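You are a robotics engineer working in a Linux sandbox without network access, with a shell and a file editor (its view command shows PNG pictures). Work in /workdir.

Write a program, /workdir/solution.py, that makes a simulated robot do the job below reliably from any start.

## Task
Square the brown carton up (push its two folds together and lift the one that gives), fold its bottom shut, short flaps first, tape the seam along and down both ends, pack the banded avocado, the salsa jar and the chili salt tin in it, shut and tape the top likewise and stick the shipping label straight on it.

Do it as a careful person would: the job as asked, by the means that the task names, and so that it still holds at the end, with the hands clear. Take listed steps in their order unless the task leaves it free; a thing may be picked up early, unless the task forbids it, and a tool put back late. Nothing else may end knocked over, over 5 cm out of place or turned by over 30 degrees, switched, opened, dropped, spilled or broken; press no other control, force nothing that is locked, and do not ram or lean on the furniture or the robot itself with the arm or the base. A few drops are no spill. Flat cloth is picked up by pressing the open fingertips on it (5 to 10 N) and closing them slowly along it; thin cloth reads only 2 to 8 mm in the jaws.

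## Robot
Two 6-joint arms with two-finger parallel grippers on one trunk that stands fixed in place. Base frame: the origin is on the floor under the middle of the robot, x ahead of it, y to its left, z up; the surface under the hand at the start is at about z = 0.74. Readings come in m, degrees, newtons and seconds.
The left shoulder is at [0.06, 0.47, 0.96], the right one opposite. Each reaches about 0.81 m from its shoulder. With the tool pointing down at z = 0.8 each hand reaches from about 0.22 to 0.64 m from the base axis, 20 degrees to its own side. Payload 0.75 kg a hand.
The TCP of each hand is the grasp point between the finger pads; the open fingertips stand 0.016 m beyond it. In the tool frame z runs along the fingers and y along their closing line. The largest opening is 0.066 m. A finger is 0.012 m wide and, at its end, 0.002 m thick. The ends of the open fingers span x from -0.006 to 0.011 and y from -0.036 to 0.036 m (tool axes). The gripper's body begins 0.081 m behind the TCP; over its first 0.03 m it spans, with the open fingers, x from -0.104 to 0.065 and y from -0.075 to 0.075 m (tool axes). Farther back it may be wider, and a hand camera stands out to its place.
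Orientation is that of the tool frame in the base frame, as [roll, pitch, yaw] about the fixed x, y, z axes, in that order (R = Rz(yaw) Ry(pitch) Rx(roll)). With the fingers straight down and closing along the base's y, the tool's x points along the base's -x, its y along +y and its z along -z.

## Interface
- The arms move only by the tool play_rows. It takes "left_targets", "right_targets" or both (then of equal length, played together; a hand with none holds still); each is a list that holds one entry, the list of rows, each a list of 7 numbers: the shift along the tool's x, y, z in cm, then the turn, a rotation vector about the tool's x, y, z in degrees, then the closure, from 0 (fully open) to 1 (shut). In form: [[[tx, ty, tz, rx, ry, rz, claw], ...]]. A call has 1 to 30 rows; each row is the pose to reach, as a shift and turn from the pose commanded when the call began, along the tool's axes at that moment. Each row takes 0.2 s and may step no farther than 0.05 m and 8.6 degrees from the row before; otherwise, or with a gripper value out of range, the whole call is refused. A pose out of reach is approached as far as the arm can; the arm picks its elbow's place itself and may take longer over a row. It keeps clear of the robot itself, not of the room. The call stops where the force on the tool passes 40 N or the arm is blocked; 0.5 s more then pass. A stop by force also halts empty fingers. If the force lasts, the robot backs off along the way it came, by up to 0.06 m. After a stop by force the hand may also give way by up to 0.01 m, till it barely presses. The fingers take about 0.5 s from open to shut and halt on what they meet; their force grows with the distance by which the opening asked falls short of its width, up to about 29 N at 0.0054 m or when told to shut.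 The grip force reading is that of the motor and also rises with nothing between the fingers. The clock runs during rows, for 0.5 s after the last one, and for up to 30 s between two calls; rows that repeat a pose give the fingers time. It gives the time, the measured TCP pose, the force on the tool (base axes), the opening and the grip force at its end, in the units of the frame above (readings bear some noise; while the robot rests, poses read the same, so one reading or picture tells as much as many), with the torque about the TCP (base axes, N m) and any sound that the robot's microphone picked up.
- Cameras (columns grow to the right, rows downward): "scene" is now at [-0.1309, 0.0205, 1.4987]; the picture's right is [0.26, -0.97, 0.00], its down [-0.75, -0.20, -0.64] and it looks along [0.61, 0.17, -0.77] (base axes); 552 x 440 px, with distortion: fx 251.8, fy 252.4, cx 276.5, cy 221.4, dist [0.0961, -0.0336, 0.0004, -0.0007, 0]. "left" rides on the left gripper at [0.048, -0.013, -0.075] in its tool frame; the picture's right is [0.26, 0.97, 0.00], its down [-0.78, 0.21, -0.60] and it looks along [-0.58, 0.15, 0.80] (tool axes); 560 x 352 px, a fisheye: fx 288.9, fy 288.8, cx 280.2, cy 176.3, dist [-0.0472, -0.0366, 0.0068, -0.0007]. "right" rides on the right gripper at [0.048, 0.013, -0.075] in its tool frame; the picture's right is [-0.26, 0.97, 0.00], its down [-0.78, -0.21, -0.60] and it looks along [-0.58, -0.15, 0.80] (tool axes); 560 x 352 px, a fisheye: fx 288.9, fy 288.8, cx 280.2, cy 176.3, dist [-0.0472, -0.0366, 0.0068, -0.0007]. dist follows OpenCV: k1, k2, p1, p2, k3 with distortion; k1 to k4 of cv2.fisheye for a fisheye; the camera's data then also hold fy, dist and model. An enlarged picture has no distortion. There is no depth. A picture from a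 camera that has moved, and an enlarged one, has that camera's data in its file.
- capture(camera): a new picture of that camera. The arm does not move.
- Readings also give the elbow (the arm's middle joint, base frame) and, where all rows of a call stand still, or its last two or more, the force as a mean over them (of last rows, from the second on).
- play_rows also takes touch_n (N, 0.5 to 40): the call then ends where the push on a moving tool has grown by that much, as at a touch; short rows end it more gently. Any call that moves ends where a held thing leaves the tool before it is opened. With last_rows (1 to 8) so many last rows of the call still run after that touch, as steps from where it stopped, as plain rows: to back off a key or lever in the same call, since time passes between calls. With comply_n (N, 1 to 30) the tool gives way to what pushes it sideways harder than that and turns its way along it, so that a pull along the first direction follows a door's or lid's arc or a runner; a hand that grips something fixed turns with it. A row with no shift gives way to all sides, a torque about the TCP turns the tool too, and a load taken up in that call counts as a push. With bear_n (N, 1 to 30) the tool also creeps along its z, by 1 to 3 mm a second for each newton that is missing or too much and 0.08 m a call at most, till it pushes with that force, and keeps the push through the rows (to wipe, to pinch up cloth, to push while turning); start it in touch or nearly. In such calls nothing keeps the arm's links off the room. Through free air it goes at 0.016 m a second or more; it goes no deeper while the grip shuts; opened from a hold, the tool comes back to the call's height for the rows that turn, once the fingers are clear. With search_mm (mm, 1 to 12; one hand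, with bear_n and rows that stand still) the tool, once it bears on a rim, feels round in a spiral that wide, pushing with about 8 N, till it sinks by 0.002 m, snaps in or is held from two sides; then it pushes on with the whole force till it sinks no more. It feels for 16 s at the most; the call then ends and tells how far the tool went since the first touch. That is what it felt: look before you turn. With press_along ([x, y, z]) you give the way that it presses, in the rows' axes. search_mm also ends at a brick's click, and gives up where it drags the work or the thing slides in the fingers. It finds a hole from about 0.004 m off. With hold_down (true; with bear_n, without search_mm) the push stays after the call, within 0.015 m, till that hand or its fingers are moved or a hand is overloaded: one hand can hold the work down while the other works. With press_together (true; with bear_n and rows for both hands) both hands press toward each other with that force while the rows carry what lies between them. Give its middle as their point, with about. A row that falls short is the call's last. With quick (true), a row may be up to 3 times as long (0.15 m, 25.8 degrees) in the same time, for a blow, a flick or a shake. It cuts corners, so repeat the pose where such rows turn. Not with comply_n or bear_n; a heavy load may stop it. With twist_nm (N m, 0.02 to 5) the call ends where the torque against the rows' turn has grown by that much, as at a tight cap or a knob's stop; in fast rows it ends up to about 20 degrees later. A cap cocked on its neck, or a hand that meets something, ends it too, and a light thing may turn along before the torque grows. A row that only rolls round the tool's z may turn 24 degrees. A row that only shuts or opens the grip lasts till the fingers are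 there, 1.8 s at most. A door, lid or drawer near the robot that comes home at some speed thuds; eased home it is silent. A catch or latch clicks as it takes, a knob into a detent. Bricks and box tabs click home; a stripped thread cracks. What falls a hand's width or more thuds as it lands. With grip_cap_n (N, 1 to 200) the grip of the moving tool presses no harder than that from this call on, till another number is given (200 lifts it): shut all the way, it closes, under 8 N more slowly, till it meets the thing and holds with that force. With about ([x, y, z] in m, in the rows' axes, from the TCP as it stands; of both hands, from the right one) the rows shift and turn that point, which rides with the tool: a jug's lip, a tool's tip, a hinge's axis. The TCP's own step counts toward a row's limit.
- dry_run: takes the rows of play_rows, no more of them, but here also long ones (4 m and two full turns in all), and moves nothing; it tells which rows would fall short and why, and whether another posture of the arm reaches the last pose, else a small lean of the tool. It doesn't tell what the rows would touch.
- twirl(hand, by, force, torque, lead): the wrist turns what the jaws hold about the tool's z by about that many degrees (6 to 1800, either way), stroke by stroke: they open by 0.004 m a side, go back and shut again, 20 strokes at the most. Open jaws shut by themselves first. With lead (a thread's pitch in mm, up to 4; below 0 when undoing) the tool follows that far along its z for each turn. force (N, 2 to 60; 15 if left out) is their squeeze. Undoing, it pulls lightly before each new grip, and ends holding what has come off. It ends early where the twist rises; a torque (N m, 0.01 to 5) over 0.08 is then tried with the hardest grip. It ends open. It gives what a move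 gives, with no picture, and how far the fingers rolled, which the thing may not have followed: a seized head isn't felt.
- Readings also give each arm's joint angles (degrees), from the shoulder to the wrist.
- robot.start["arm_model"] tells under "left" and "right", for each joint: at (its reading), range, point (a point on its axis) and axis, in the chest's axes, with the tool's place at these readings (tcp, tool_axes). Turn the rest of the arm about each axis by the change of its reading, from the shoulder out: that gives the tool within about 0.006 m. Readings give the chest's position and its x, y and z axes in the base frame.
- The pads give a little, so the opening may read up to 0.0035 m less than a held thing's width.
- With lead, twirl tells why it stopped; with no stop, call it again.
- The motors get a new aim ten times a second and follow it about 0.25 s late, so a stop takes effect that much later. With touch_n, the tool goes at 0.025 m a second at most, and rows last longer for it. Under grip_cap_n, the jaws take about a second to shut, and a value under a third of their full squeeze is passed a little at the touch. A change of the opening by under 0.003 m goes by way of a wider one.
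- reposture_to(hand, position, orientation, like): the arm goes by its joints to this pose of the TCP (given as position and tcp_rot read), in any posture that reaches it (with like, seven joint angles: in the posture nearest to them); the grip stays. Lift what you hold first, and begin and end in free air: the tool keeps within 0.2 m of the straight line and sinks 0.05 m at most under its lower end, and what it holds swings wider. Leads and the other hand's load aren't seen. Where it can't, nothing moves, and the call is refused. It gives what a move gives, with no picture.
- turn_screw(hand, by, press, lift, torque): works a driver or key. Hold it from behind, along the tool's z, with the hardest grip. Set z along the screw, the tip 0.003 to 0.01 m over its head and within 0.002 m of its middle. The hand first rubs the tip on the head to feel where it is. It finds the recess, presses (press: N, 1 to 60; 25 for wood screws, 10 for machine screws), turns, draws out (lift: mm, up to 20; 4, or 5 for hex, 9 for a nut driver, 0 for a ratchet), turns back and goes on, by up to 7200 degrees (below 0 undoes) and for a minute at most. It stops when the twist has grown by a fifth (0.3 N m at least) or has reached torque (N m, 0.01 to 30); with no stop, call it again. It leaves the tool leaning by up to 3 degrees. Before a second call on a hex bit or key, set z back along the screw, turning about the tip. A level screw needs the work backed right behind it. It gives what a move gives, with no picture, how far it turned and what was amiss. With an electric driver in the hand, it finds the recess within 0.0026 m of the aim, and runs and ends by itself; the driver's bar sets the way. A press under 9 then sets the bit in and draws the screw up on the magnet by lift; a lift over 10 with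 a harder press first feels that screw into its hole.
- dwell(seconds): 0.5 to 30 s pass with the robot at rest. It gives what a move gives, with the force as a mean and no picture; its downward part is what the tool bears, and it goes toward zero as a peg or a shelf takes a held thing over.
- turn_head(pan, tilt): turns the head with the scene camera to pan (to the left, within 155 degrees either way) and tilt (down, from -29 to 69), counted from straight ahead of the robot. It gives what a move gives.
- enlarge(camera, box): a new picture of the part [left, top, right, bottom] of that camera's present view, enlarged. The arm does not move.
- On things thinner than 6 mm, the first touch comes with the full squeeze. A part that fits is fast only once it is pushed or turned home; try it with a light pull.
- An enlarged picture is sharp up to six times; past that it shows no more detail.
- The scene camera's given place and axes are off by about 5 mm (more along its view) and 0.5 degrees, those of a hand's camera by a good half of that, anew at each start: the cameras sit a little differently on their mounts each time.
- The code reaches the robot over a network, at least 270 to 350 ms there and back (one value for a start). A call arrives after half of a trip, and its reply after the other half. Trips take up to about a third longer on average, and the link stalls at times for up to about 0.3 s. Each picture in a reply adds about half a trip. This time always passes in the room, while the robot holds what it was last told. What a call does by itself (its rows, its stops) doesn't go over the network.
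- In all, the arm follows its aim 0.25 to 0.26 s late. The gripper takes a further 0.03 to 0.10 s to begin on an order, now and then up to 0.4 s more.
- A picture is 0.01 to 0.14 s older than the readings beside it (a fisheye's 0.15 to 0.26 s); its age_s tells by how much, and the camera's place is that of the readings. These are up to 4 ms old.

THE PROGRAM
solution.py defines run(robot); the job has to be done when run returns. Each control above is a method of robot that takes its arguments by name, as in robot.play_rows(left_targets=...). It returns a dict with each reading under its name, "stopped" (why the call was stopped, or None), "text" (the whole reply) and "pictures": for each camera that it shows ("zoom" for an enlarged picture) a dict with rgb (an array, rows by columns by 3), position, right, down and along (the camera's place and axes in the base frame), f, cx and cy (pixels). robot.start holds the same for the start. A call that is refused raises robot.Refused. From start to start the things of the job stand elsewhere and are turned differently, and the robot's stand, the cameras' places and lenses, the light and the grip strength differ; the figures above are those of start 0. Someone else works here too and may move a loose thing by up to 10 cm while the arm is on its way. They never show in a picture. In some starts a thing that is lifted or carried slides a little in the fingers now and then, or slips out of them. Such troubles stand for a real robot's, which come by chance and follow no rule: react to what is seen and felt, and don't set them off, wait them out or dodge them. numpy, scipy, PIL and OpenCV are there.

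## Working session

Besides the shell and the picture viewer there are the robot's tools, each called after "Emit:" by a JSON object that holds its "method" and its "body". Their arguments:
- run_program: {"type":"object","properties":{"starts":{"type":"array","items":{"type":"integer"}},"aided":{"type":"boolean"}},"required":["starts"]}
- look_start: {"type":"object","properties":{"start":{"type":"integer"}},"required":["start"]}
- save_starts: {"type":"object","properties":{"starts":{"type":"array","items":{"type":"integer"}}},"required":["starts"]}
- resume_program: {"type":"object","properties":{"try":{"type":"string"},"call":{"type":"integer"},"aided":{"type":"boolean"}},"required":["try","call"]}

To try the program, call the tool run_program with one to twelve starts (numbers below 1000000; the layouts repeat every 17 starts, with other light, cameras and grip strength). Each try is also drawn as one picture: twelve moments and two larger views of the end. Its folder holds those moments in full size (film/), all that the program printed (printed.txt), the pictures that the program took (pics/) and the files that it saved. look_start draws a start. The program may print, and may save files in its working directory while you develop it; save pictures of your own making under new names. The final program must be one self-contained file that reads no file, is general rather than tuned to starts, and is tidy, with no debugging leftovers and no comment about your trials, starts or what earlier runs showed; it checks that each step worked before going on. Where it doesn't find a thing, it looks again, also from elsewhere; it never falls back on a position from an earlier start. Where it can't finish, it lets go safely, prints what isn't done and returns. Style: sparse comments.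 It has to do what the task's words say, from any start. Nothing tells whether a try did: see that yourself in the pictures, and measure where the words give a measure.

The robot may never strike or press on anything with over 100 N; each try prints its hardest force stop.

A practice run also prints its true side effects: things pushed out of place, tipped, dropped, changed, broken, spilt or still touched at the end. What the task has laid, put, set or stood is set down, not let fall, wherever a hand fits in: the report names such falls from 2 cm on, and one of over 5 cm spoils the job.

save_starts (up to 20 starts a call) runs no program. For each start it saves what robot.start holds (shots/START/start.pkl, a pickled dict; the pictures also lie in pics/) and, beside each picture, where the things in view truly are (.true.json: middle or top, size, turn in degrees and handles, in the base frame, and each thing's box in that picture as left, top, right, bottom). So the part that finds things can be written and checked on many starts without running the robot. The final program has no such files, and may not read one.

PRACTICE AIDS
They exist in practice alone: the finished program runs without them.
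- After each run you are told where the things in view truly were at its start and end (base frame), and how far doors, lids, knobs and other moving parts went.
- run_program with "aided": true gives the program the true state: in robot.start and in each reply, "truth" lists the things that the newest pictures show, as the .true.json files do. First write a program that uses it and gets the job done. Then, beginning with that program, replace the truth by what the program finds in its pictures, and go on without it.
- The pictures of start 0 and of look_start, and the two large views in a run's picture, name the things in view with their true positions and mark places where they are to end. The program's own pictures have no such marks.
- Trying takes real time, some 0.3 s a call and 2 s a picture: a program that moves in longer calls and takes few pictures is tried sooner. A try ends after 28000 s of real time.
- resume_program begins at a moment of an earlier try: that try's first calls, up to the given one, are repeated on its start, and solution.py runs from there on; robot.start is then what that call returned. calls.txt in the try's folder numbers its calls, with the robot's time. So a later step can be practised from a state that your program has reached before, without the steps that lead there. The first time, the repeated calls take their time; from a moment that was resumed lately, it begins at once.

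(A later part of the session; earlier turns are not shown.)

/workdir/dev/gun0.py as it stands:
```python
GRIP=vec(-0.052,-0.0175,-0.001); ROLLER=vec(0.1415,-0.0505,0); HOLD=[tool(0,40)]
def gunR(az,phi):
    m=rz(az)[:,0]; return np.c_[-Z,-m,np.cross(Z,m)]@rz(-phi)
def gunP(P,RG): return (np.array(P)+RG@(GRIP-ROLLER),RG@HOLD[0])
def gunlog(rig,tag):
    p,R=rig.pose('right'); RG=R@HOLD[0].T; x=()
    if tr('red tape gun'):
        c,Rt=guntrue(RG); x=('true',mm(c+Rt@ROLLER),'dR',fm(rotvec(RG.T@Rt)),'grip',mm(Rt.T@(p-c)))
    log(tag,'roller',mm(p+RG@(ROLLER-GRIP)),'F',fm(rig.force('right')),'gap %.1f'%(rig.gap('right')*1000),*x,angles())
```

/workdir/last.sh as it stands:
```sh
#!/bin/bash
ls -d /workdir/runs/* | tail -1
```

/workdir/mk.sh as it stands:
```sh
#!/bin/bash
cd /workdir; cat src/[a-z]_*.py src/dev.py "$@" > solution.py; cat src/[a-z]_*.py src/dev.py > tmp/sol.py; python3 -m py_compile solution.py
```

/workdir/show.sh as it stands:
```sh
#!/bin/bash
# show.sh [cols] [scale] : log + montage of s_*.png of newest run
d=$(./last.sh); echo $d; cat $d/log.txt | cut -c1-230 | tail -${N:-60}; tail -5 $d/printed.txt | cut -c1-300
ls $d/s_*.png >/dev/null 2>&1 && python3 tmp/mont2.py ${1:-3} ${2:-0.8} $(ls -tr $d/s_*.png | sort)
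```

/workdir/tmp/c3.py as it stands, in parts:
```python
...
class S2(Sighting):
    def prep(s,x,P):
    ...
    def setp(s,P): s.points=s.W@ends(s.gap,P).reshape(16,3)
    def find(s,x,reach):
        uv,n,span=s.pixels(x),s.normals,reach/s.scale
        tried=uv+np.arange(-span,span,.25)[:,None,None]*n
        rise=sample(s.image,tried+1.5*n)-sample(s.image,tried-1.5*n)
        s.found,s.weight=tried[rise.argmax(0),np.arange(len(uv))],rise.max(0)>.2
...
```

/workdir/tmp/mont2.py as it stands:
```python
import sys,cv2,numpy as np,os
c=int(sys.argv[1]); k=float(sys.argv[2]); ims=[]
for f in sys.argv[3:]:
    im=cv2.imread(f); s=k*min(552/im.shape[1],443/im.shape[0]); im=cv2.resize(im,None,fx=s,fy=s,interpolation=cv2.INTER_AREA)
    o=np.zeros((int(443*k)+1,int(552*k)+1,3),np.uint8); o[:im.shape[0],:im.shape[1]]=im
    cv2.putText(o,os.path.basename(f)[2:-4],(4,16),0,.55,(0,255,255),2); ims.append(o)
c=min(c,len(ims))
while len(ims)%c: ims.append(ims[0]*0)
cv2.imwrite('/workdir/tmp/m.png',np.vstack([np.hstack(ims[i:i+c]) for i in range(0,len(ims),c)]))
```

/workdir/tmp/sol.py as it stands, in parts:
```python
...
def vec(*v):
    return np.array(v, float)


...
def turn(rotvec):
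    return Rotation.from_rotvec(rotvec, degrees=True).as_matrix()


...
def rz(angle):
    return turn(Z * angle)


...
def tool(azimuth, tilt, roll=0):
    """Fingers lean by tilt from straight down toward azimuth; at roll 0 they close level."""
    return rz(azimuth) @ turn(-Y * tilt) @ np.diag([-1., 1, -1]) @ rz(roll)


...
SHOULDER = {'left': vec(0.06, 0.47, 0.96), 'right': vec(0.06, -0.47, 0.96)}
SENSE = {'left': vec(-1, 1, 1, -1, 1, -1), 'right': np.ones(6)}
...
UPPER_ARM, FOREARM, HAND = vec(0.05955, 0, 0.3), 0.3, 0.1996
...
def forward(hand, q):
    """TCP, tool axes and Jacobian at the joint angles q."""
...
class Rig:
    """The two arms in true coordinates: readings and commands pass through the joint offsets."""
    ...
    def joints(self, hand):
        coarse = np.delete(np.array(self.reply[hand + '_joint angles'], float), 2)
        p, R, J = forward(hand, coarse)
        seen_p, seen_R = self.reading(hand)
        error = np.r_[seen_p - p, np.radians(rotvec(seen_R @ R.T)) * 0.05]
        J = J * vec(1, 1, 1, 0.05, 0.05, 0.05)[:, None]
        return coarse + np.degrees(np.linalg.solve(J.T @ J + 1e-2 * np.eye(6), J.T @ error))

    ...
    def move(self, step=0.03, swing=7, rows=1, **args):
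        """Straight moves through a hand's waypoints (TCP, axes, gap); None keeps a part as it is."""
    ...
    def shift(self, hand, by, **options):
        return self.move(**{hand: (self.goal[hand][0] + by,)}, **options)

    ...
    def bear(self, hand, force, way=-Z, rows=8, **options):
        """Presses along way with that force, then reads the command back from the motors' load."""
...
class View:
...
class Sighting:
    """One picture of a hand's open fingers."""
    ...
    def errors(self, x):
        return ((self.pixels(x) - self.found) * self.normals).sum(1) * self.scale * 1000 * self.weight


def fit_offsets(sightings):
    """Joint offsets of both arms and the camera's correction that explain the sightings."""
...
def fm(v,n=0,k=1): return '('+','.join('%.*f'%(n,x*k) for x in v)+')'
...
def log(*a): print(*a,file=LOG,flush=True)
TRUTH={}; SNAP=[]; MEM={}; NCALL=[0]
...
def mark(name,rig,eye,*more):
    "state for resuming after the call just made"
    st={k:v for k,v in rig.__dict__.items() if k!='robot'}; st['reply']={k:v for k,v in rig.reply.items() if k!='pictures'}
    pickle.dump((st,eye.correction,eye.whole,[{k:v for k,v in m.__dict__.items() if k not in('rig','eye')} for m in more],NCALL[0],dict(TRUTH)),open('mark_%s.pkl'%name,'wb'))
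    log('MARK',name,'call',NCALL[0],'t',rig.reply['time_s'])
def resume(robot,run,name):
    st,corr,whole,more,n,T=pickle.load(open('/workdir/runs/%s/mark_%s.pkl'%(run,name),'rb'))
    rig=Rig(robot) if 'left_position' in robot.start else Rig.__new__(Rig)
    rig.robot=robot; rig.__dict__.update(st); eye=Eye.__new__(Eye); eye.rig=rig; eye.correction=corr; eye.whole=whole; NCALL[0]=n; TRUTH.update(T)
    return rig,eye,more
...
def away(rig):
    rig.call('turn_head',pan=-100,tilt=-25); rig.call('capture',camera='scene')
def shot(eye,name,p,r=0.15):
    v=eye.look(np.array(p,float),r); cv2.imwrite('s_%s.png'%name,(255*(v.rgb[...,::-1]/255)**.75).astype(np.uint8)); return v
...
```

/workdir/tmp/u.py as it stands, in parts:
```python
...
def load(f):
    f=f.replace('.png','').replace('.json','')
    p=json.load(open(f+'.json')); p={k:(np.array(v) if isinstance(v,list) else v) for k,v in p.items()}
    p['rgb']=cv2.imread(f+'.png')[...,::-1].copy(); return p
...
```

View /workdir/tmp/m.png

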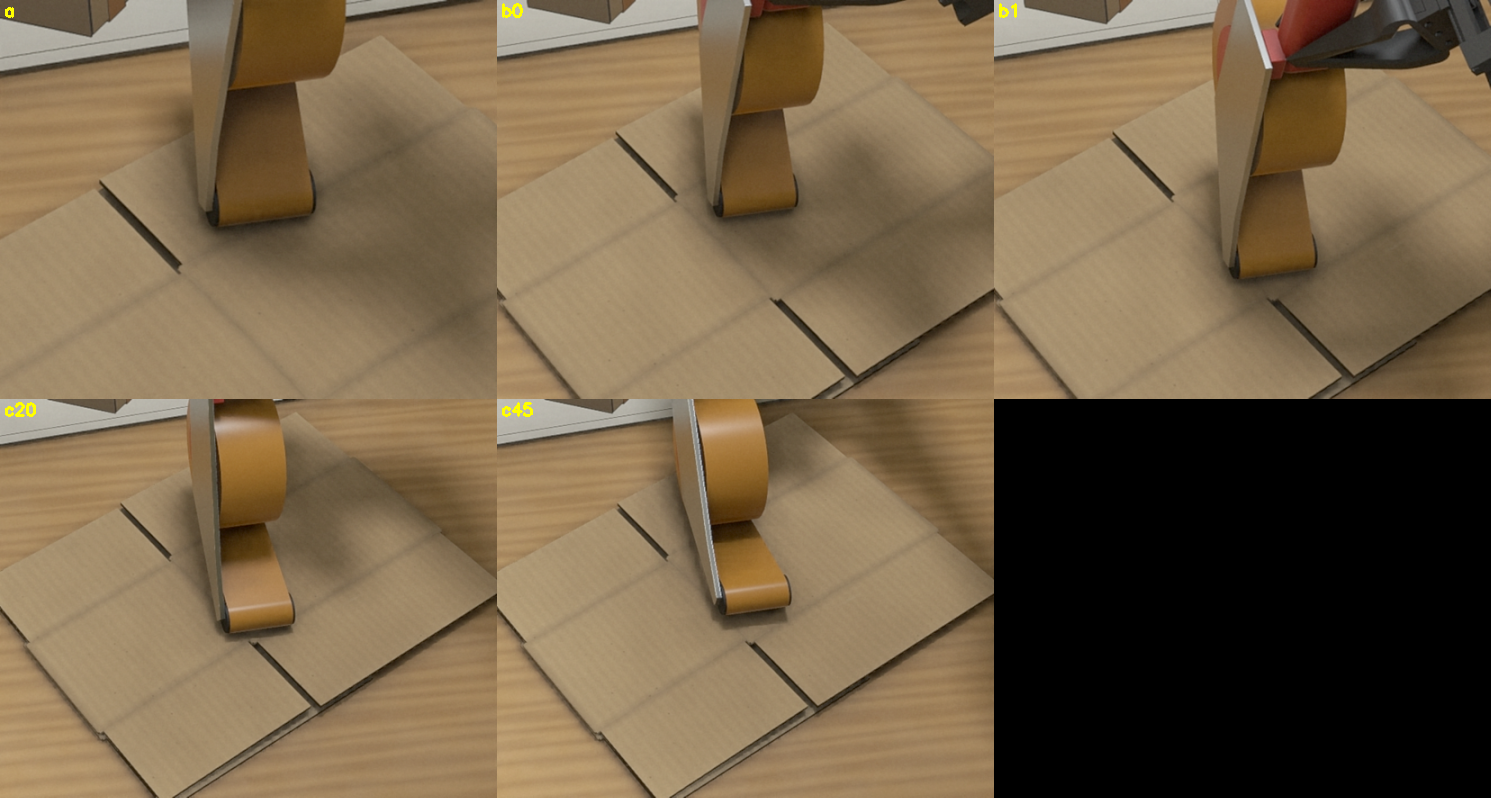

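```bash
cd /workdir; tail -14 runs/025_start4/calls.txt; head -3 runs/025_start4/calls.txt; ls runs/025_start4/film runs/025_start4/pics
```

```text
51 73.8 s enlarge
52 74.3 s capture
53 75.7 s play_rows
54 76.0 s enlarge
55 79.0 s play_rows
56 79.3 s enlarge
57 81.3 s play_rows
58 81.7 s enlarge
59 83.7 s play_rows
60 84.0 s enlarge
61 86.3 s play_rows
62 86.6 s enlarge
63 88.9 s play_rows
64 89.7 s enlarge
1 2.2 s reposture_to
2 4.1 s reposture_to
3 5.5 s turn_head
runs/025_start4/film:
00_0s.png
01_5s.png
02_18s.png
03_23s.png
04_28s.png
05_41s.png
06_48s.png
07_59s.png
08_66s.png
09_73s.png
10_86s.png
11_90s.png

runs/025_start4/pics:
065_right.json
065_right.png
067_zoom.json
067_zoom.png
070_zoom.json
070_zoom.png
072_zoom.json
072_zoom.png
074_zoom.json
074_zoom.png
077_zoom.json
077_zoom.png
079_zoom.json
079_zoom.png
```

View /workdir/runs/025_start4/film.png

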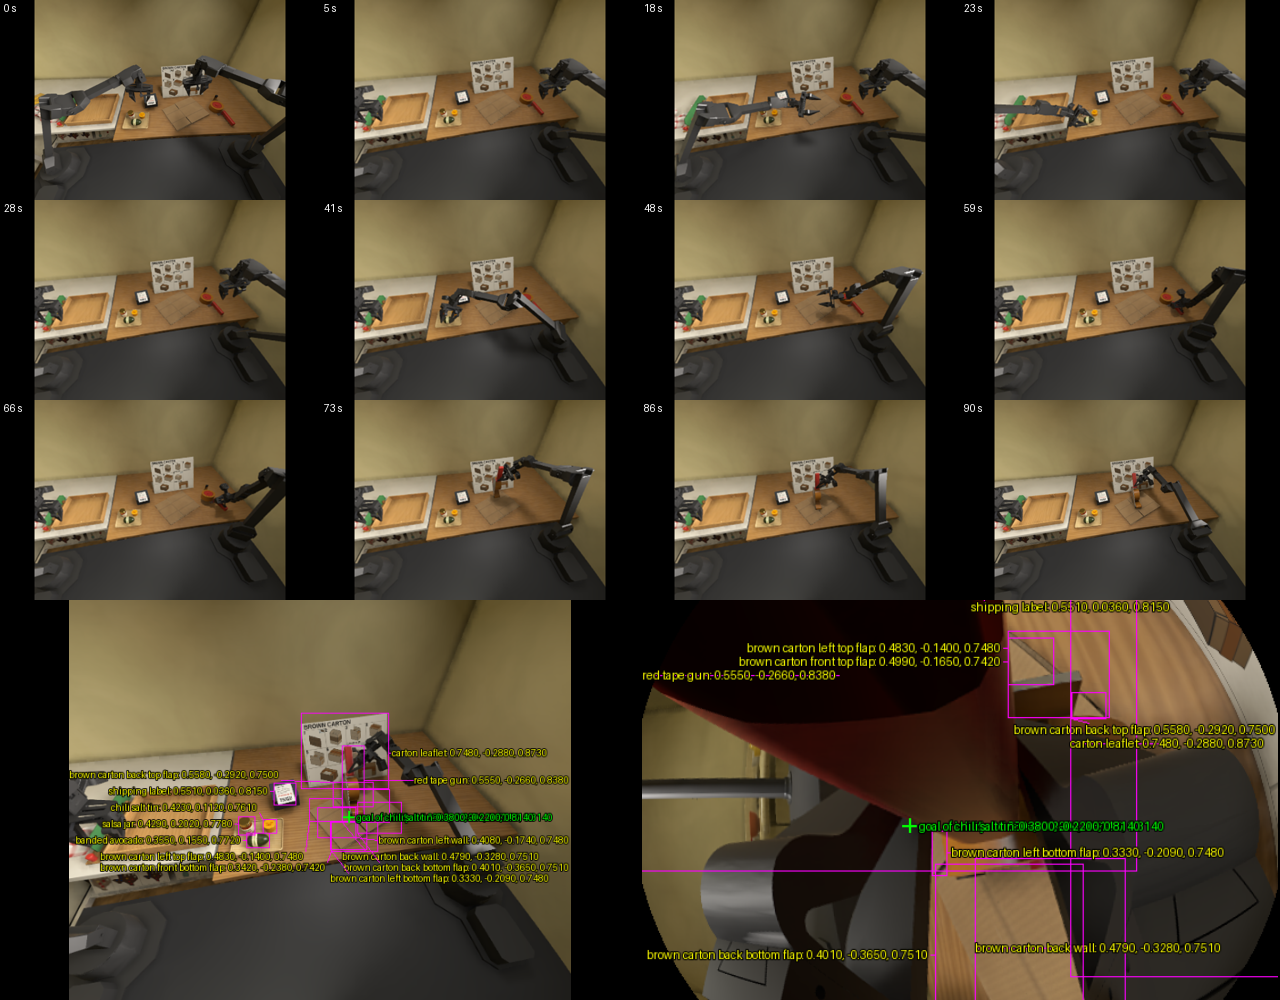

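```bash
cd /workdir; cat >> dev/gun0.py <<'E'
def roller(rig): p,R=rig.goal['right']; return p+R@HOLD[0].T@(ROLLER-GRIP)
def extra(rig):
    t=[l[:200] for l in rig.reply['text'].split('\n') if not l.startswith(('left_','right_','time','chest','head','right joints','left joints')) and 'truth' not in l]
    if t: log('    ',t[:4])
E
cat > dev/t.py <<'E'
def run(robot):
    rig,eye,_=resume(robot,'025_start4','rolled')
    def say(tag): gunlog(rig,tag); extra(rig)
    P=roller(rig)
    rig.shift('right',Z*.04-Y*.07,step=.01); shot(eye,'a',P+X*.03,.13); say('lift')
    P=vec(.40,-.31,.79)
    rig.move(right=gunP(P,gunR(90,-10)),step=.02,swing=5); shot(eye,'b',P,.13); say('turned')
    rig.shift('right',-Z*.025); rig.bear('right',6,rows=10); say('bear'); shot(eye,'c',P,.1)
    for k in range(2):
        rig.shift('right',Y*.05,step=.01); shot(eye,'d%d'%k,P+Y*.05,.13);say('roll')
    mark('rolled',rig,eye)
    rig.shift('right',Z*.05,step=.01); shot(eye,'e',P+Y*.05,.13); say('lift'); log(list(TRUTH))
    away(rig)
E
./mk.sh dev/gun0.py dev/t.py
```

```text
(no output)
```

Emit:
{"method": "resume_program", "body": {"try": "025_start4", "call": 60, "aided": true}}

```text
start 4: the program ran to its end; ended at 104 s after 15 calls; force stops 0; side effects: gk gun is still touched; picture: runs/026_start4/film.png
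truly, at the start (base frame, m): brown carton middle [0.421, -0.201, 0.742], turned -65.0 degrees; banded avocado middle [0.355, 0.155, 0.772], turned -94.0 degrees; brown carton inside top [0.38, -0.22, 0.813], turned -65.0 degrees; salsa jar middle [0.429, 0.202, 0.778], turned -94.0 degrees; chili salt tin middle [0.423, 0.112, 0.761], turned -94.0 degrees; shipping label middle [0.551, 0.036, 0.815], turned -82.0 degrees; goods tray middle [0.392, 0.16, 0.746], turned -94.0 degrees; brown carton left bottom flap middle [0.333, -0.209, 0.748], turned to 0.0 degrees (shut 90.0, open 0.0); brown carton front bottom flap middle [0.343, -0.238, 0.742], turned to 0.0 degrees (shut 90.0, open 0.0); brown carton left wall middle [0.408, -0.174, 0.748], turned to 2.0 degrees (shut 90.0, open 0.0); brown carton back bottom flap middle [0.401, -0.365, 0.751], turned to 0.0 degrees (shut 90.0, open 0.0); label feeder middle [0.576, 0.039, 0.777], turned -82.0 degrees; brown carton back wall middle [0.48, -0.328, 0.751], turned to 178.0 degrees (shut 90.0, open 0.0); brown carton left top flap middle [0.483, -0.14, 0.748], turned to 0.0 degrees (shut 90.0, open 0.0); brown carton front top flap middle [0.499, -0.165, 0.742], turned to 0.0 degrees (shut 90.0, open 0.0); brown carton back top flap middle [0.558, -0.292, 0.751], turned to 0.0 degrees (shut 90.0, open 0.0)
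truly, at the end (base frame, m): brown carton middle [0.421, -0.201, 0.742], turned -65.0 degrees; banded avocado middle [0.355, 0.155, 0.772], turned -94.0 degrees; brown carton inside top [0.38, -0.22, 0.813], turned -65.0 degrees; chili salt tin middle [0.423, 0.112, 0.761], turned -94.0 degrees; red tape gun middle [0.413, -0.345, 0.94], turned -91.0 degrees; brown carton back bottom flap middle [0.401, -0.365, 0.75], turned to 0.5 degrees (shut 90.0, open 0.0); brown carton back wall middle [0.479, -0.328, 0.751], turned to 178.0 degrees (shut 90.0, open 0.0); brown carton front bottom flap middle [0.342, -0.238, 0.742], turned to 0.1 degrees (shut 90.0, open 0.0); brown carton left bottom flap middle [0.333, -0.209, 0.748], turned to 0.0 degrees (shut 90.0, open 0.0); brown carton left wall middle [0.408, -0.174, 0.748], turned to 2.0 degrees (shut 90.0, open 0.0); brown carton back top flap middle [0.558, -0.292, 0.75], turned to 0.1 degrees (shut 90.0, open 0.0); brown carton front top flap middle [0.499, -0.165, 0.742], turned to 0.1 degrees (shut 90.0, open 0.0); brown carton left top flap middle [0.483, -0.14, 0.748], turned to 0.0 degrees (shut 90.0, open 0.0); carton leaflet middle [0.748, -0.288, 0.873], turned -87.0 degrees; linen caddy middle [0.537, 0.52, 0.764], turned -90.0 degrees; goods tray middle [0.392, 0.16, 0.746], turned -94.0 degrees
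truly, parts that move: brown carton left bottom flap turns from 90 (shut) to 0 (open) degrees: 0 at the start, 0 to 0 on the way, 0 at the end; brown carton front bottom flap turns from 90 (shut) to 0 (open) degrees: 0 at the start, 0 to 0.1 on the way, 0.1 at the end; brown carton left wall turns from 90 (shut) to 0 (open) degrees: 2 at the start, 2 to 2 on the way, 2 at the end; brown carton back bottom flap turns from 90 (shut) to 0 (open) degrees: 0 at the start, 0 to 0.5 on the way, 0.5 at the end; brown carton back wall turns from 90 (shut) to 0 (open) degrees: 178 at the start, 178 to 178 on the way, 178 at the end; brown carton left top flap turns from 90 (shut) to 0 (open) degrees: 0 at the start, 0 to 0 on the way, 0 at the end; brown carton front top flap turns from 90 (shut) to 0 (open) degrees: 0 at the start, 0 to 0.1 on the way, 0.1 at the end; brown carton back top flap turns from 90 (shut) to 0 (open) degrees: 0 at the start, 0 to 0.1 on the way, 0.1 at the end
```

```bash
cd /workdir; ./show.sh 3 .9
```

```text
/workdir/runs/026_start4
lift roller (394,-337,784) F (1,1,-11) gap 21.7 true (400,-336,792) dR (-3,-0,-0) grip (-45,-25,1) C(421,-201,742) y-65 t0 w=2
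  REACH 63 ['right hand out of reach, approached as far as the arm can: row 12 (row 12: joint 6 at its end (1 is at the shoulder); short by 0.003 m and 2.0 degrees)']
turned roller (385,-331,783) F (9,3,-7) gap 21.7 true (397,-331,790) dR (-1,0,1) grip (-44,-21,9) C(421,-201,742) y-65 t0 w=2
     ['right hand out of reach, approached as far as the arm can: row 12 (row 12: joint 6 at its end (1 is at the shoulder); short by 0.003 m and 2.0 degrees)']
bear roller (395,-329,756) F (1,0,4) gap 21.7 true (407,-328,765) dR (-1,0,1) grip (-44,-22,9) C(421,-201,745) y-65 t2 w=2
  REACH 68 ['right hand out of reach, approached as far as the arm can: row 1 (row 1: joint 6 at its end (1 is at the shoulder); short by 0.009 m and 2.0 degrees)']
roll roller (395,-331,756) F (-1,-1,3) gap 21.7 true (408,-329,764) dR (2,0,1) grip (-44,-21,9) C(421,-201,745) y-65 t2 w=2
     ['right hand out of reach, approached as far as the arm can: row 1 (row 1: joint 6 at its end (1 is at the shoulder); short by 0.009 m and 2.0 degrees)']
  REACH 70 ['right hand out of reach, approached as far as the arm can: row 1 (row 1: joint 6 at its end (1 is at the shoulder); short by 0.008 m and 2.0 degrees)']
roll roller (394,-333,757) F (-1,-1,6) gap 21.7 true (407,-328,764) dR (1,1,0) grip (-44,-22,9) C(421,-201,745) y-65 t2 w=2
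     ['right hand out of reach, approached as far as the arm can: row 1 (row 1: joint 6 at its end (1 is at the shoulder); short by 0.008 m and 2.0 degrees)']
MARK rolled call 71 t 98.1
lift roller (372,-333,784) F (1,2,-12) gap 21.7 true (385,-330,791) dR (-1,1,1) grip (-44,-21,9) C(421,-201,742) y-65 t0 w=2
['brown carton', 'banded avocado', 'brown carton inside', 'salsa jar', 'chili salt tin', 'shipping label', 'red tape gun', 'brown carton back bottom flap', 'brown carton back wall', 'brown carton front bottom flap', 'brown carton 
```

View /workdir/tmp/m.png

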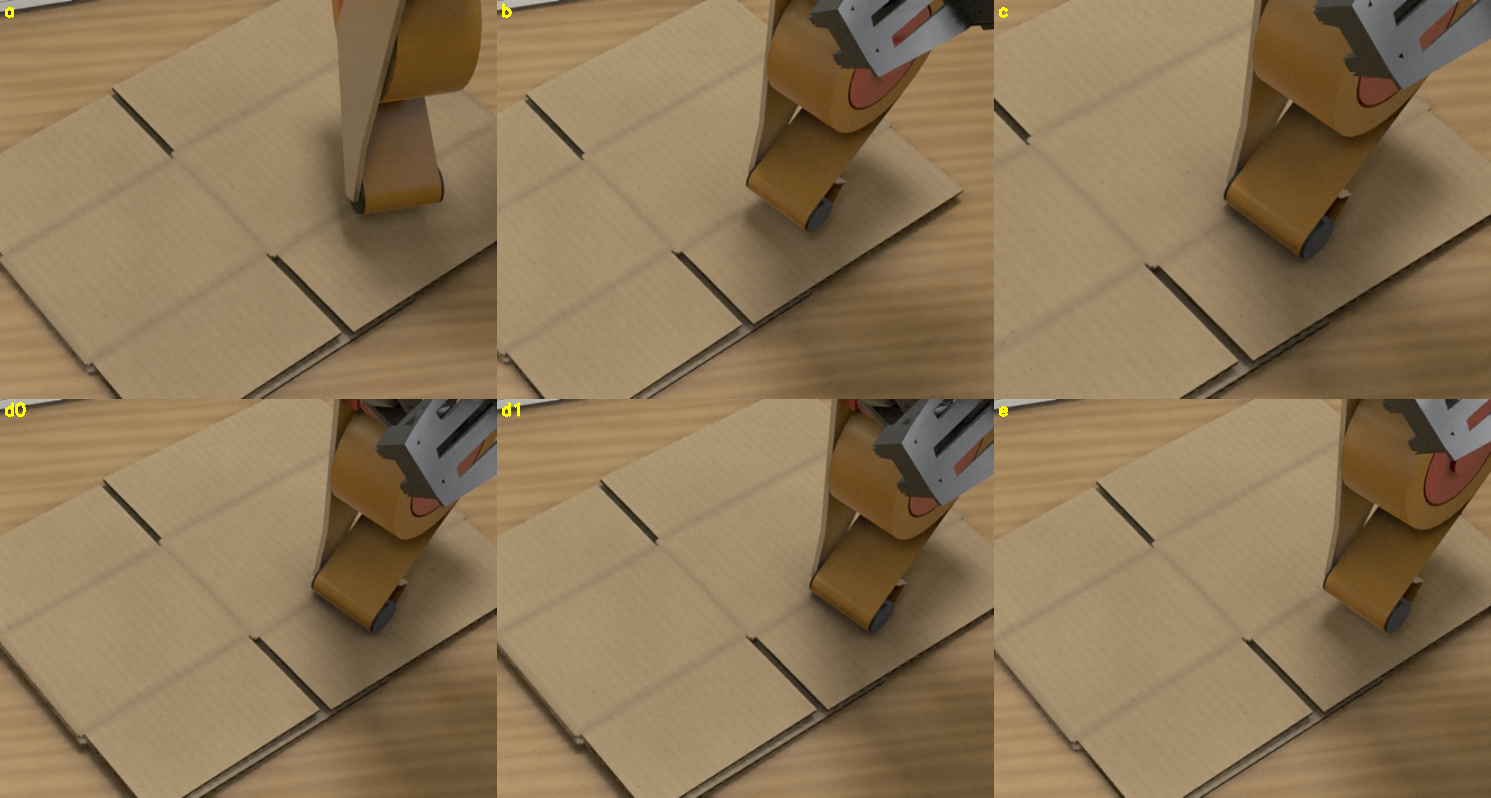

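```bash
cd /workdir; cat > tmp/g1.py <<'E'
import os,sys; os.environ['OFFLINE']='1'; sys.path.insert(0,'tmp')
from sol import *
def hist(r):
    f=open('runs/%s/hist.pkl'%r,'rb'); o=[]
    while 1:
        try: o.append(pickle.load(f))
        except EOFError: return o
D=[]
for r in sys.argv[1:]:
    for n,a,rep in hist(r):
        T={t['name']:t for t in rep.get('truth',[])}
        if 'red tape gun' in T and abs(rep['right_finger_gap']-.0217)<.001 and n!='enlarge' :
            rig=Rig.__new__(Rig); rig.reply=rep; t=T['red tape gun']
            D.append((rig.joints('right'),vec(*t['centre']),vec(*t['handles'][0]),t['tilt'],rep['right_contact_force']))
print(len(D))
H0=tool(0,40); G0=vec(-0.052,-0.0175,-0.001)
def res(x,show=False):
    out=[]
    for q,c,h,t,F in D[1:]:
        p,R,J=forward('right',q+x[:6]); RG=R@H0.T@turn(x[6:9]); c0=p-RG@(G0+x[9:12]/1000)
        e=np.r_[(c0-c)*1000,(c0+RG@vec(-.093,-.0175,0)-h)*1000,np.degrees(np.arccos(RG[2,2]))-t]; out.append(e)
        if show: print(fm(q),fm(e,1),F)
    return np.r_[np.concatenate(out),x[:6]/2,x[6:9]/3,x[9:]/2]
x0=np.r_[1.8003,-0.0465,0.3469,-3.9843,1.4201,-2.6026,np.zeros(6)]
r=least_squares(res,x0); print(r.x); res(r.x,True)
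E
python3 tmp/g1.py 024_start4 025_start4 026_start4
```

```text
20
[ 1.6979  0.7978 -0.9515 -4.0242  1.7738 -0.7102 -0.8399  0.2318  1.3806  6.3283 -2.4402  2.8794]
(-33,21,142,125,24,-154) (0.6,-0.9,-5.9,1.2,-0.5,-0.5,3.3) [-1.9, 0.6, 3.7]
(-33,9,142,94,20,-121) (0.5,-1.2,-1.2,1.2,-1.5,-3.0,-1.3) [2.6, -3.9, -9.6]
(-33,-11,135,44,34,-65) (0.6,-1.2,1.0,0.5,-1.9,-1.4,-1.3) [1.0, -0.1, -9.7]
(5,17,91,57,66,76) (-0.1,0.7,0.5,-0.4,0.1,0.2,0.1) [-11.1, -1.6, -4.9]
(5,17,91,57,66,76) (0.2,0.1,0.1,-0.4,0.4,-0.4,0.2) [-8.6, -1.5, -4.8]
(5,21,95,60,62,69) (-0.7,0.6,0.7,-0.2,1.4,-0.1,0.5) [1.2, -0.4, -0.3]
(5,21,96,61,61,67) (-0.2,0.3,0.1,-0.5,1.0,-0.0,0.3) [-0.7, 1.0, 2.8]
(6,14,108,64,58,63) (0.5,0.5,0.6,0.8,-0.1,0.4,0.5) [9.5, 0.7, 4.1]
(7,6,119,66,56,60) (0.3,0.0,1.0,1.0,0.3,0.9,0.6) [8.6, 0.0, 2.5]
(5,35,80,56,81,95) (-1.4,1.4,-2.3,-2.8,0.6,-2.6,0.7) [-11.0, -0.4, -1.0]
(3,68,29,62,107,126) (-2.9,1.4,-1.9,-5.3,1.0,-1.3,0.0) [-39.2, -2.8, 7.1]
(-5,2,118,59,68,62) (1.0,-1.3,0.7,0.5,-0.8,1.0,0.8) [1.4, 1.2, -11.3]
(22,-18,137,-1,13,176) (-1.5,-1.5,1.4,-0.4,-1.7,1.2,0.3) [9.0, 2.8, -7.2]
(22,-16,140,-1,7,175) (-1.2,-0.4,1.2,-0.5,-1.4,0.6,0.0) [1.5, -0.9, 0.4]
(22,-14,141,-0,3,174) (-1.6,0.1,0.5,-0.6,-0.6,0.9,0.1) [0.6, 0.1, 3.6]
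(22,-14,141,-1,4,174) (-0.7,-1.0,0.6,0.1,-0.7,0.6,-0.3) [-0.6, -1.0, 3.4]
(22,-14,141,-2,4,174) (-1.3,-0.6,0.8,-0.7,-0.7,0.6,-0.6) [-1.1, -1.2, 5.5]
(22,-18,136,4,17,171) (-1.6,-1.7,1.8,-0.0,-2.0,1.6,-0.3) [0.7, 2.0, -11.5]
(22,-19,136,4,17,171) (-1.2,-1.8,1.3,0.2,-2.2,1.2,-0.2) [3.6, 2.0, -10.0]
```

```bash
cd /workdir; cat > tmp/g2.py <<'E'
import os,sys; os.environ['OFFLINE']='1'; sys.path.insert(0,'tmp')
from sol import *
def hist(r):
    f=open('runs/%s/hist.pkl'%r,'rb'); o=[]
    while 1:
        try: o.append(pickle.load(f))
        except EOFError: return o
for r in sys.argv[1:]:
    H=hist(r); print(r,len(H),type(H[0]),[type(x) for x in H[0]] if isinstance(H[0],tuple) else list(H[0])[:5])
    for e in H:
        rep=e[-1] if isinstance(e,tuple) else e
        T={t['name']:t for t in rep.get('truth',[])}
        if 'banded avocado' in T: print(e[0] if isinstance(e,tuple) else '',rep['left_joint angles'],rep['left_finger_gap'],T['banded avocado']['centre'],rep['left_position'])
E
python3 tmp/g2.py 022_start4 | cut -c1-150 | awk 'NR<3||NR%4==0'; python3 tmp/g2.py 021_start11 | wc -l;  python3 tmp/g2.py 021_start4 | wc -l
```

```text
21
21Traceback (most recent call last):
  File "/workdir/tmp/g2.py", line 9, in <module>
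    H=hist(r); print(r,len(H),type(H[0]),[type(x) for x in H[0]] if isinstance(H[0],tuple) else list(H[0])[:5])
  File "/workdir/tmp/g2.py", line 4, in hist
    f=open('runs/%s/hist.pkl'%r,'rb'); o=[]
FileNotFoundError: [Errno 2] No such file or directory: 'runs/022_start4/hist.pkl'
Traceback (most recent call last):
  File "/workdir/tmp/g2.py", line 12, in <module>
    T={t['name']:t for t in rep.get('truth',[])}
                            ^^^^^^^
AttributeError: 'list' object has no attribute 'get'
Traceback (most recent call last):
  File "/workdir/tmp/g2.py", line 12, in <module>
    T={t['name']:t for t in rep.get('truth',[])}
                            ^^^^^^^
AttributeError: 'list' object has no attribute 'get'
```

```bash
cd /workdir; ls runs/022_start4 runs/021_start4 runs/021_start11; sed -n '/^def run/,$p' runs/022_start4/solution.py; ls -t tmp/*.py | head -12
```

```text
runs/021_start11:
D.pkl
calls.txt
film
film.png
hist.pkl
log.txt
pics
printed.txt
solution.py

runs/021_start4:
D.pkl
calls.txt
film
film.png
hist.pkl
log.txt
pics
printed.txt
solution.py

runs/022_start4:
D.pkl
calls.txt
film
film.png
log.txt
pics
printed.txt
solution.py
def run(robot):
    g=Rig(robot); D=[]
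    g.take(robot.turn_head(pan=-10,tilt=48))
    for h in PARK: sync(g,h,*PARK[h])
    p=g.snap('scene'); T=g.last['truth']; Z=[p]
    for X,w in (((0.40,-0.2,0.74),0.27),((0.42,0.15,0.76),0.22),((0.43,-0.5,0.76),0.22)): Z.append(g.zoom(p,A(*X),w))
    for h in CAL:
        for P,az,t,ro in CAL[h]:
            try: sync(g,h,P,tool(az,t,ro))
            except robot.Refused: log('refused',h,P); continue
            P,R=g.pose(h); z=g.zoom(p,P,0.085)
            D.append((h,{k:v for k,v in g.r.items() if k!='pictures'},z))
        sync(g,h,*PARK[h])
    pickle.dump((D,T,Z),open('D.pkl','wb'))
    away(g)
tmp/g2.py
tmp/g1.py
tmp/sol.py
tmp/mont2.py
tmp/c4.py
tmp/c3.py
tmp/c2.py
tmp/design.py
tmp/c1.py
tmp/fiterr.py
tmp/lay.py
tmp/u.py
```

```bash
cd /workdir; head -12 tmp/fiterr.py; cat > tmp/g2.py <<'E'
import os,sys; os.environ['OFFLINE']='1'; sys.path.insert(0,'tmp')
from sol import *
D=pickle.load(open('runs/021_start4/D.pkl','rb')); print(type(D),len(D)); e=D[0]; print(type(e), [type(x) for x in e] if not isinstance(e,dict) else list(e))
E
python3 tmp/g2.py
```

```text
import pickle,sys
sys.path.insert(0,'dev')
from lib0 import *
from scipy.optimize import least_squares
h='left'
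def grav(q):
    q=np.asarray(q)*SG[h]
    R1=Rz(q[0]); R2=R1@rot(Y_,q[1]); R3=R2@rot(Y_,q[2]-90); R4=R3@rot(X_,q[3]); R5=R4@rot(Y_,q[4]); R6=R5@rot(X_,q[5])
    e=SH[h]+R2@A(0.05955,0,0.3); w=e+R3[:,0]*0.3; p=w+R6[:,0]*0.1996; Rt=R6@R0
    ax=[Z_,R1[:,1],R1[:,1],R3[:,0],R4[:,1],R5[:,0]]; pt=[SH[h],SH[h],e,w,w,w]
    ms=[(0.8,SH[h]+R2@A(0.02,0,0.21),1),(0.32,e+R3[:,0]*0.1,2),(0.41,e+R3[:,0]*0.25,3),(0.12,w+R5[:,0]*0.045,4),(0.6,p+Rt@A(-0.012,0,-0.095),5),(0.12,p,5)]
    return np.array([sum(m*9.81*np.cross(c-pt[j],-Z_)@ax[j] for m,c,k in ms if k>=j) for j in range(6)])*SG[h]
<class 'list'> 90
<class 'dict'> ['stopped', 'text', 'time_s', 'left_position', 'left_tcp_rot', 'left_contact_force', 'left_torque', 'left_finger_gap', 'left_finger_force', 'left_joint angles', 'left_elbow', 'right_position', 'right_tcp_rot', 'right_contact_force', 'right_torque', 'right_finger_gap', 'right_finger_force', 'right_joint angles', 'right_elbow', 'chest position', 'chest axes', 'head pan, tilt', 'truth']
```

```bash
cd /workdir; sed -n '12,40p' tmp/fiterr.py | cut -c1-200
```

```text
    return np.array([sum(m*9.81*np.cross(c-pt[j],-Z_)@ax[j] for m,c,k in ms if k>=j) for j in range(6)])*SG[h]
for run in ('021_start4','021_start11'):
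    D=[d for d in pickle.load(open(f'runs/{run}/D.pkl','rb')) if tr(d,'banded avocado')]
    Q=np.array([joints(d,h) for d in D]); C=np.array([tr(d,'banded avocado')['centre'] for d in D]); G=np.array([grav(q) for q in Q])
    Y=np.array([tr(d,'banded avocado')['yaw'] for d in D]); TI=np.array([tr(d,'banded avocado')['tilt'] for d in D])
    E=np.array([c-np.array(d[h+'_position']) for c,d in zip(C,D)])*1000
    print(run,len(D),'raw err mean',E.mean(0),'sd',E.std(0))
    def model(x,i,mode):
        dq=x[:6]*mode[0]+x[6:12]*np.tanh(G[i]/0.03)*mode[1]+x[12:18]*G[i]*mode[2]
        p,R,_=fk(h,Q[i]+dq); return p+R@x[18:21]/1000,R@Rot.from_rotvec(x[21:24],degrees=True).as_matrix()@DOWN
    def res(x,mode,parts=False):
        P=[];O=[]
        for i in range(len(D)):
            p,R=model(x,i,mode); P.append((p-C[i])*1000)
            y=np.degrees(np.arctan2(R[1,0],R[0,0])); O.append([((y-Y[i]+90)%180-90)*np.hypot(R[0,0],R[1,0]),np.degrees(np.arccos(R[2,2]))-TI[i]])
        if parts: return np.array(P),np.array(O)
        return np.r_[np.ravel(P),np.ravel(O),x*0.1]
    for mode in ((0,0,0),(1,0,0),(1,1,0),(1,0,1),(1,1,1)):
        s=least_squares(res,np.zeros(24),args=(mode,),loss='soft_l1'); P,O=res(s.x,mode,True)
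        print(mode,'pos rms',P.std(0).round(1),'ori',O.std(0).round(1),'med',np.median(abs(O),0).round(1))
    print(s.x[:18].reshape(3,6).round(2),s.x[18:].round(1))
```

```bash
cd /workdir; cat > tmp/g3.py <<'E'
import os,sys; os.environ['OFFLINE']='1'; sys.path.insert(0,'tmp')
from sol import *
def grav(h,q):
    p,R,J=forward(h,q); qq=q*SENSE[h]; R1=rz(qq[0]); R2=R1@turn(Y*qq[1]); R3=R2@turn(Y*(qq[2]-90))
    e=SHOULDER[h]+R2@UPPER_ARM; w=e+R3[:,0]*.3; ax=J[3:].T; pt=[SHOULDER[h]]*2+[e,w,w,w]
    ms=[(0.8,SHOULDER[h]+R2@vec(0.02,0,0.21),1),(0.32,e+R3[:,0]*0.1,2),(0.41,e+R3[:,0]*0.25,3),(0.12,w+R[:,2]*0.045,4),(0.6,p+R@vec(-0.012,0,-0.095),5),(0.12,p,5)]
    return np.array([sum(m*9.81*np.cross(c-pt[j],-Z)@ax[j] for m,c,k in ms if k>=j) for j in range(6)])
def J(rep,h): r=Rig.__new__(Rig); r.reply=rep; return r.joints(h)
if __name__=='__main__':
  for st in (4,11):
    A=[(J(d,'left'),t) for d in pickle.load(open('runs/021_start%d/D.pkl'%st,'rb')) for t in d['truth'] if t['name']=='banded avocado']
    A=[(q,vec(*t['centre']),grav('left',q)) for q,t in A][::2]
    D,T,V,W=pickle.load(open('runs/023_start%d/D.pkl'%st,'rb')); S=[Sighting(h,q,g,View(p)) for h,q,g,p in D]
    x0,a=fit_offsets(S); G=[grav(s.hand,s.q) for s in S]; print('visual',x0.round(3))
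    spread=np.r_[[1,1,1,2.5,2.5,2.5]*2,[.4]*3,[.004]*3]
    def res(z,mode,parts=False):
        x=z[:18]; ex=lambda g: z[18:24]*np.tanh(g/.03)*mode[0]+z[24:30]*g*mode[1]
        V=[s.errors(x+np.r_[ex(g),ex(g),np.zeros(6)])*.3 for s,g in zip(S,G)]
        P=[]
        for q,c,g in A:
            p,R,_=forward('left',q+x[:6]+ex(g)); P.append((p+R@z[30:33]/1000-c)*1000)
        if parts: return np.concatenate(V)/.3,np.array(P)
        return np.r_[np.concatenate(V),np.ravel(P),.3*x/spread,z[18:]*.1]
    for mode in ((0,0),(1,0),(0,1),(1,1)):
        z=least_squares(res,np.r_[x0,np.zeros(15)],args=(mode,),loss='soft_l1',f_scale=.5,x_scale=np.r_[spread,np.ones(15)],ftol=1e-4).x
        v,P=res(z,mode,True); print(mode,'vis',np.median(abs(v)).round(2),'avo',P.std(0).round(1),'\n  L',z[:6].round(1),'R',z[6:12].round(1),'cam',z[12:15].round(2),(z[15:18]*1000).round(1),'\n  play',z[18:24].round(2),'el',z[24:30].round(2),z[30:].round(1))
E
python3 tmp/g3.py
```

```text
visual [ 0.743 -0.08   0.048 -1.113  1.286 -0.098  1.81  -0.066  0.362 -3.942  1.519 -2.66   0.556 -0.314  0.769 -0.014 -0.01  -0.004]
(0, 0) vis 0.66 avo [0.7 1.2 0.8] 
  L [-0.2  0.5 -0.7 -1.1  1.8 -0.4] R [ 1.3  0.5 -0.6 -3.3  1.4 -2. ] cam [ 0.28 -0.02  0.77] [-4.3 -5.4 -0.8] 
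  play [ 0. -0.  0.  0. -0. -0.] el [-0. -0. -0. -0.  0.  0.] [-5.4 -0.1  4.5]
(1, 0) vis 0.59 avo [0.7 1.2 0.8] 
  L [-0.2  0.  -0.1 -1.1  1.8 -0.5] R [ 1.3  0.   0.  -3.2  1.4 -2.1] cam [ 0.28 -0.06  0.78] [-4.8 -5.4 -1.1] 
  play [-0.    0.43 -0.66  0.12  0.04  0.13] el [ 0. -0.  0.  0.  0. -0.] [-5.6 -0.   4.6]
(0, 1) vis 0.64 avo [0.7 1.2 0.7] 
  L [-0.2  0.6 -1.2 -1.1  1.8 -0.6] R [ 1.3  0.7 -1.1 -3.4  1.3 -2. ] cam [ 0.26 -0.18  0.73] [-4.9 -5.  -2.7] 
  play [-0.  0. -0. -0.  0. -0.] el [-0.   -0.02  0.13  0.13  0.03  0.65] [-5.5 -0.2  4.6]
(1, 1) vis 0.61 avo [0.7 1.2 0.7] 
  L [-0.2 -0.  -0.1 -1.1  1.8 -0.5] R [ 1.3  0.1 -0.  -3.4  1.3 -2. ] cam [ 0.26 -0.18  0.73] [-4.9 -5.1 -2.5] 
  play [ 0.    0.62 -1.15  0.19 -0.05 -0.04] el [ 0.   -0.02  0.13 -0.19  0.21  0.57] [-5.5 -0.1  4.6]
visual [ 1.606  0.393 -0.262 -3.128 -1.128  3.283  1.523  0.117  0.157 -4.277  0.899  1.642  0.432 -0.412  0.036 -0.004 -0.012 -0.005]
(0, 0) vis 0.5 avo [1.4 0.9 2.1] 
  L [ 1.2  0.2  0.  -2.9 -0.5  2.6] R [ 1.6  0.2 -0.2 -3.7  0.5  1.9] cam [ 0.25 -0.36  0.1 ] [-2.6 -7.9 -2.6] 
  play [-0. -0. -0.  0.  0. -0.] el [-0. -0.  0.  0. -0. -0.] [1.8 0.3 3.3]
(1, 0) vis 0.51 avo [1.4 0.9 2.1] 
  L [ 1.2  0.   0.1 -2.9 -0.5  2.7] R [ 1.6 -0.  -0.1 -3.7  0.5  1.9] cam [ 0.25 -0.39  0.11] [-2.9 -7.8 -2.8] 
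  play [-0.    0.18 -0.07  0.05  0.02 -0.14] el [ 0. -0. -0. -0.  0. -0.] [1.8 0.3 3.4]
(0, 1) vis 0.45 avo [1.4 0.9 2. ] 
  L [ 1.1 -0.3  0.1 -2.8 -0.6  2.7] R [ 1.6 -0.3 -0.  -3.4  0.4  1.8] cam [ 0.19 -0.44  0.12] [-2.8 -7.1 -3.7] 
  play [ 0. -0.  0.  0.  0. -0.] el [-0.    0.04  0.    0.38  0.3  -0.2 ] [1.8 0.2 4.3]
(1, 1) vis 0.44 avo [1.4 0.9 2. ] 
  L [ 1.1  0.   0.1 -2.8 -0.6  2.8] R [ 1.6 -0.  -0.1 -3.4  0.4  1.8] cam [ 0.19 -0.43  0.11] [-2.7 -7.  -3.5] 
  play [ 0.   -0.31  0.05  0.06 -0.06 -0.1 ] el [-0.    0.05  0.    0.28  0.5   0.13] [1.8 0.2 4.3]
```

```bash
cd /workdir
cat > tmp/g4.py <<'E'
import os,sys; os.environ['OFFLINE']='1'; sys.path.insert(0,'tmp')
src=open('tmp/c3.py').read(); exec(src[:src.index('SS=[]')])
P=vec(-.0004,.010,.00015,.00115,.0165,-.0109,.015,.0028,.0141)
def J(rep,h): r=Rig.__new__(Rig); r.reply=rep; return r.joints(h)
SS=[];XS=[];AA=[]
for st in (4,11):
    A=[(J(d,'left'),vec(*t['centre'])) for d in pickle.load(open('runs/021_start%d/D.pkl'%st,'rb')) for t in d['truth'] if t['name']=='banded avocado'][::2]
    D,T,V,W=pickle.load(open('runs/023_start%d/D.pkl'%st,'rb')); S=[S2(h,q,g,View(p)) for h,q,g,p in D]
    x,a=fit_offsets(S); SS.append(S); XS.append(np.r_[x,0,0,0]); AA.append(A)
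spread=np.r_[[1,1,1,2.5,2.5,2.5]*2,[.4]*3,[.004]*3,[10]*3]
z=np.r_[P,np.concatenate(XS)]
def res(z):
    out=[(z[:9]-P)/0.005]
    for i,S in enumerate(SS):
        x=z[9+21*i:30+21*i]
        for s in S: s.setp(z[:9]); out.append(s.errors(x[:18])*.3)
        out.append(.5*x/spread)
        for q,c in AA[i]:
            p,R,_=forward('left',q+x[:6]); out.append((p+R@x[18:]/1000-c)*1000*.7)
    return np.concatenate(out)
for reach in (.002,.002):
    for i,S in enumerate(SS):
        for s in S: s.prep(z[9+21*i:27+21*i],z[:9]); s.find(z[9+21*i:27+21*i],reach)
    z=least_squares(res,z,x_scale=np.r_[[.001]*9,np.tile(spread,2)],loss='soft_l1',f_scale=.5,ftol=1e-4).x
    print(z[:9]*1000)
for i,S in enumerate(SS):
    x=z[9+21*i:30+21*i]; print(x.round(4))
    for s in S:
        e=s.errors(x[:18])[s.weight]; n=s.normals[s.weight]; sh=least_squares(lambda d:n@d-e,np.zeros(2),loss='soft_l1',f_scale=.3).x
        print(s.hand[0],fm(s.q),'shift',fm(sh,1),'rest %.2f'%np.median(abs(e-n@sh)),'age',s.view.data.get('age_s'))
E
python3 tmp/g4.py
```

```text
[ -1.5344   9.0531   0.3097   1.1539  16.2611 -11.8554  13.6166   2.7707  14.484 ]
[ -1.6951   9.0437   0.4052   1.0905  16.2354 -11.7082  13.4886   2.7202  14.4657]
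[-0.1503  0.5468 -0.8091 -1.1006  1.9379 -0.6255  1.3139  0.5752 -0.675  -3.6801  1.511  -1.8774  0.2795  0.0466  0.5861 -0.0031 -0.0047 -0.0012 -5.501  -0.0088  4.1468]
l (49,36,76,21,109,8) shift (0.3,1.2) rest 0.11 age 0.032
l (48,49,59,52,58,-85) shift (-2.4,0.0) rest 0.08 age 0.022
l (62,29,72,58,50,-76) shift (1.1,0.1) rest 0.18 age 0.027
l (63,51,51,72,46,5) shift (-1.8,-0.9) rest 0.16 age 0.026
l (63,42,74,120,57,33) shift (-0.6,0.1) rest 0.25 age 0.041
l (52,54,68,118,44,0) shift (-2.8,-1.3) rest 0.42 age 0.024
l (38,9,133,85,38,-13) shift (0.4,-0.9) rest 0.06 age 0.017
l (30,20,120,76,88,-20) shift (0.1,0.2) rest 0.10 age 0.029
r (24,17,114,24,77,-117) shift (-1.0,1.5) rest 0.25 age 0.025
r (14,25,99,28,80,-126) shift (0.5,1.6) rest 0.18 age 0.037
r (40,-32,142,57,39,-117) shift (0.8,-1.0) rest 0.27 age 0.036
r (52,50,53,75,105,-95) shift (0.9,2.0) rest 0.15 age 0.035
r (58,53,44,55,72,16) shift (-1.2,1.4) rest 0.13 age 0.016
r (54,56,50,63,62,28) shift (-0.2,-0.9) rest 0.47 age 0.021
r (13,31,103,53,104,-12) shift (0.3,0.1) rest 0.16 age 0.039
r (6,13,139,105,64,-30) shift (2.1,-0.6) rest 0.19 age 0.035
[ 1.1693  0.2636 -0.0291 -2.9371 -0.4418  2.7144  1.5576  0.2953 -0.2655 -3.8747  0.6723  1.7106  0.1781 -0.3707  0.0447 -0.0019 -0.0071 -0.0032  1.8945  0.2907  3.2219]
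l (49,36,76,21,109,8) shift (0.2,-0.2) rest 0.18 age 0.041
l (48,49,59,52,59,-85) shift (0.2,1.3) rest 0.16 age 0.055
l (62,29,72,58,49,-76) shift (0.6,0.8) rest 0.21 age 0.034
l (63,51,51,72,46,4) shift (-1.0,-0.7) rest 0.12 age 0.045
l (63,42,73,119,57,34) shift (-1.2,-0.1) rest 0.10 age 0.056
l (52,54,68,118,44,0) shift (-1.8,-1.4) rest 0.15 age 0.045
l (38,9,133,86,37,-14) shift (0.1,-0.1) rest 0.08 age 0.038
l (31,20,120,76,88,-20) shift (-0.0,-0.0) rest 0.12 age 0.029
r (-46,-11,111,1,81,-25) shift (0.0,0.2) rest 0.25 age 0.036
r (14,25,99,28,80,-126) shift (-0.2,1.0) rest 0.15 age 0.05
r (39,-32,142,57,39,-117) shift (1.3,-1.1) rest 0.12 age 0.027
r (52,50,53,75,105,-96) shift (0.9,1.1) rest 0.24 age 0.033
r (58,53,44,55,72,15) shift (-0.6,1.6) rest 0.22 age 0.056
r (54,56,50,63,62,28) shift (-0.0,-0.7) rest 0.07 age 0.049
r (13,30,103,53,104,-12) shift (-0.2,0.4) rest 0.17 age 0.033
r (6,12,139,105,64,-30) shift (2.1,-0.6) rest 0.10 age 0.044
```

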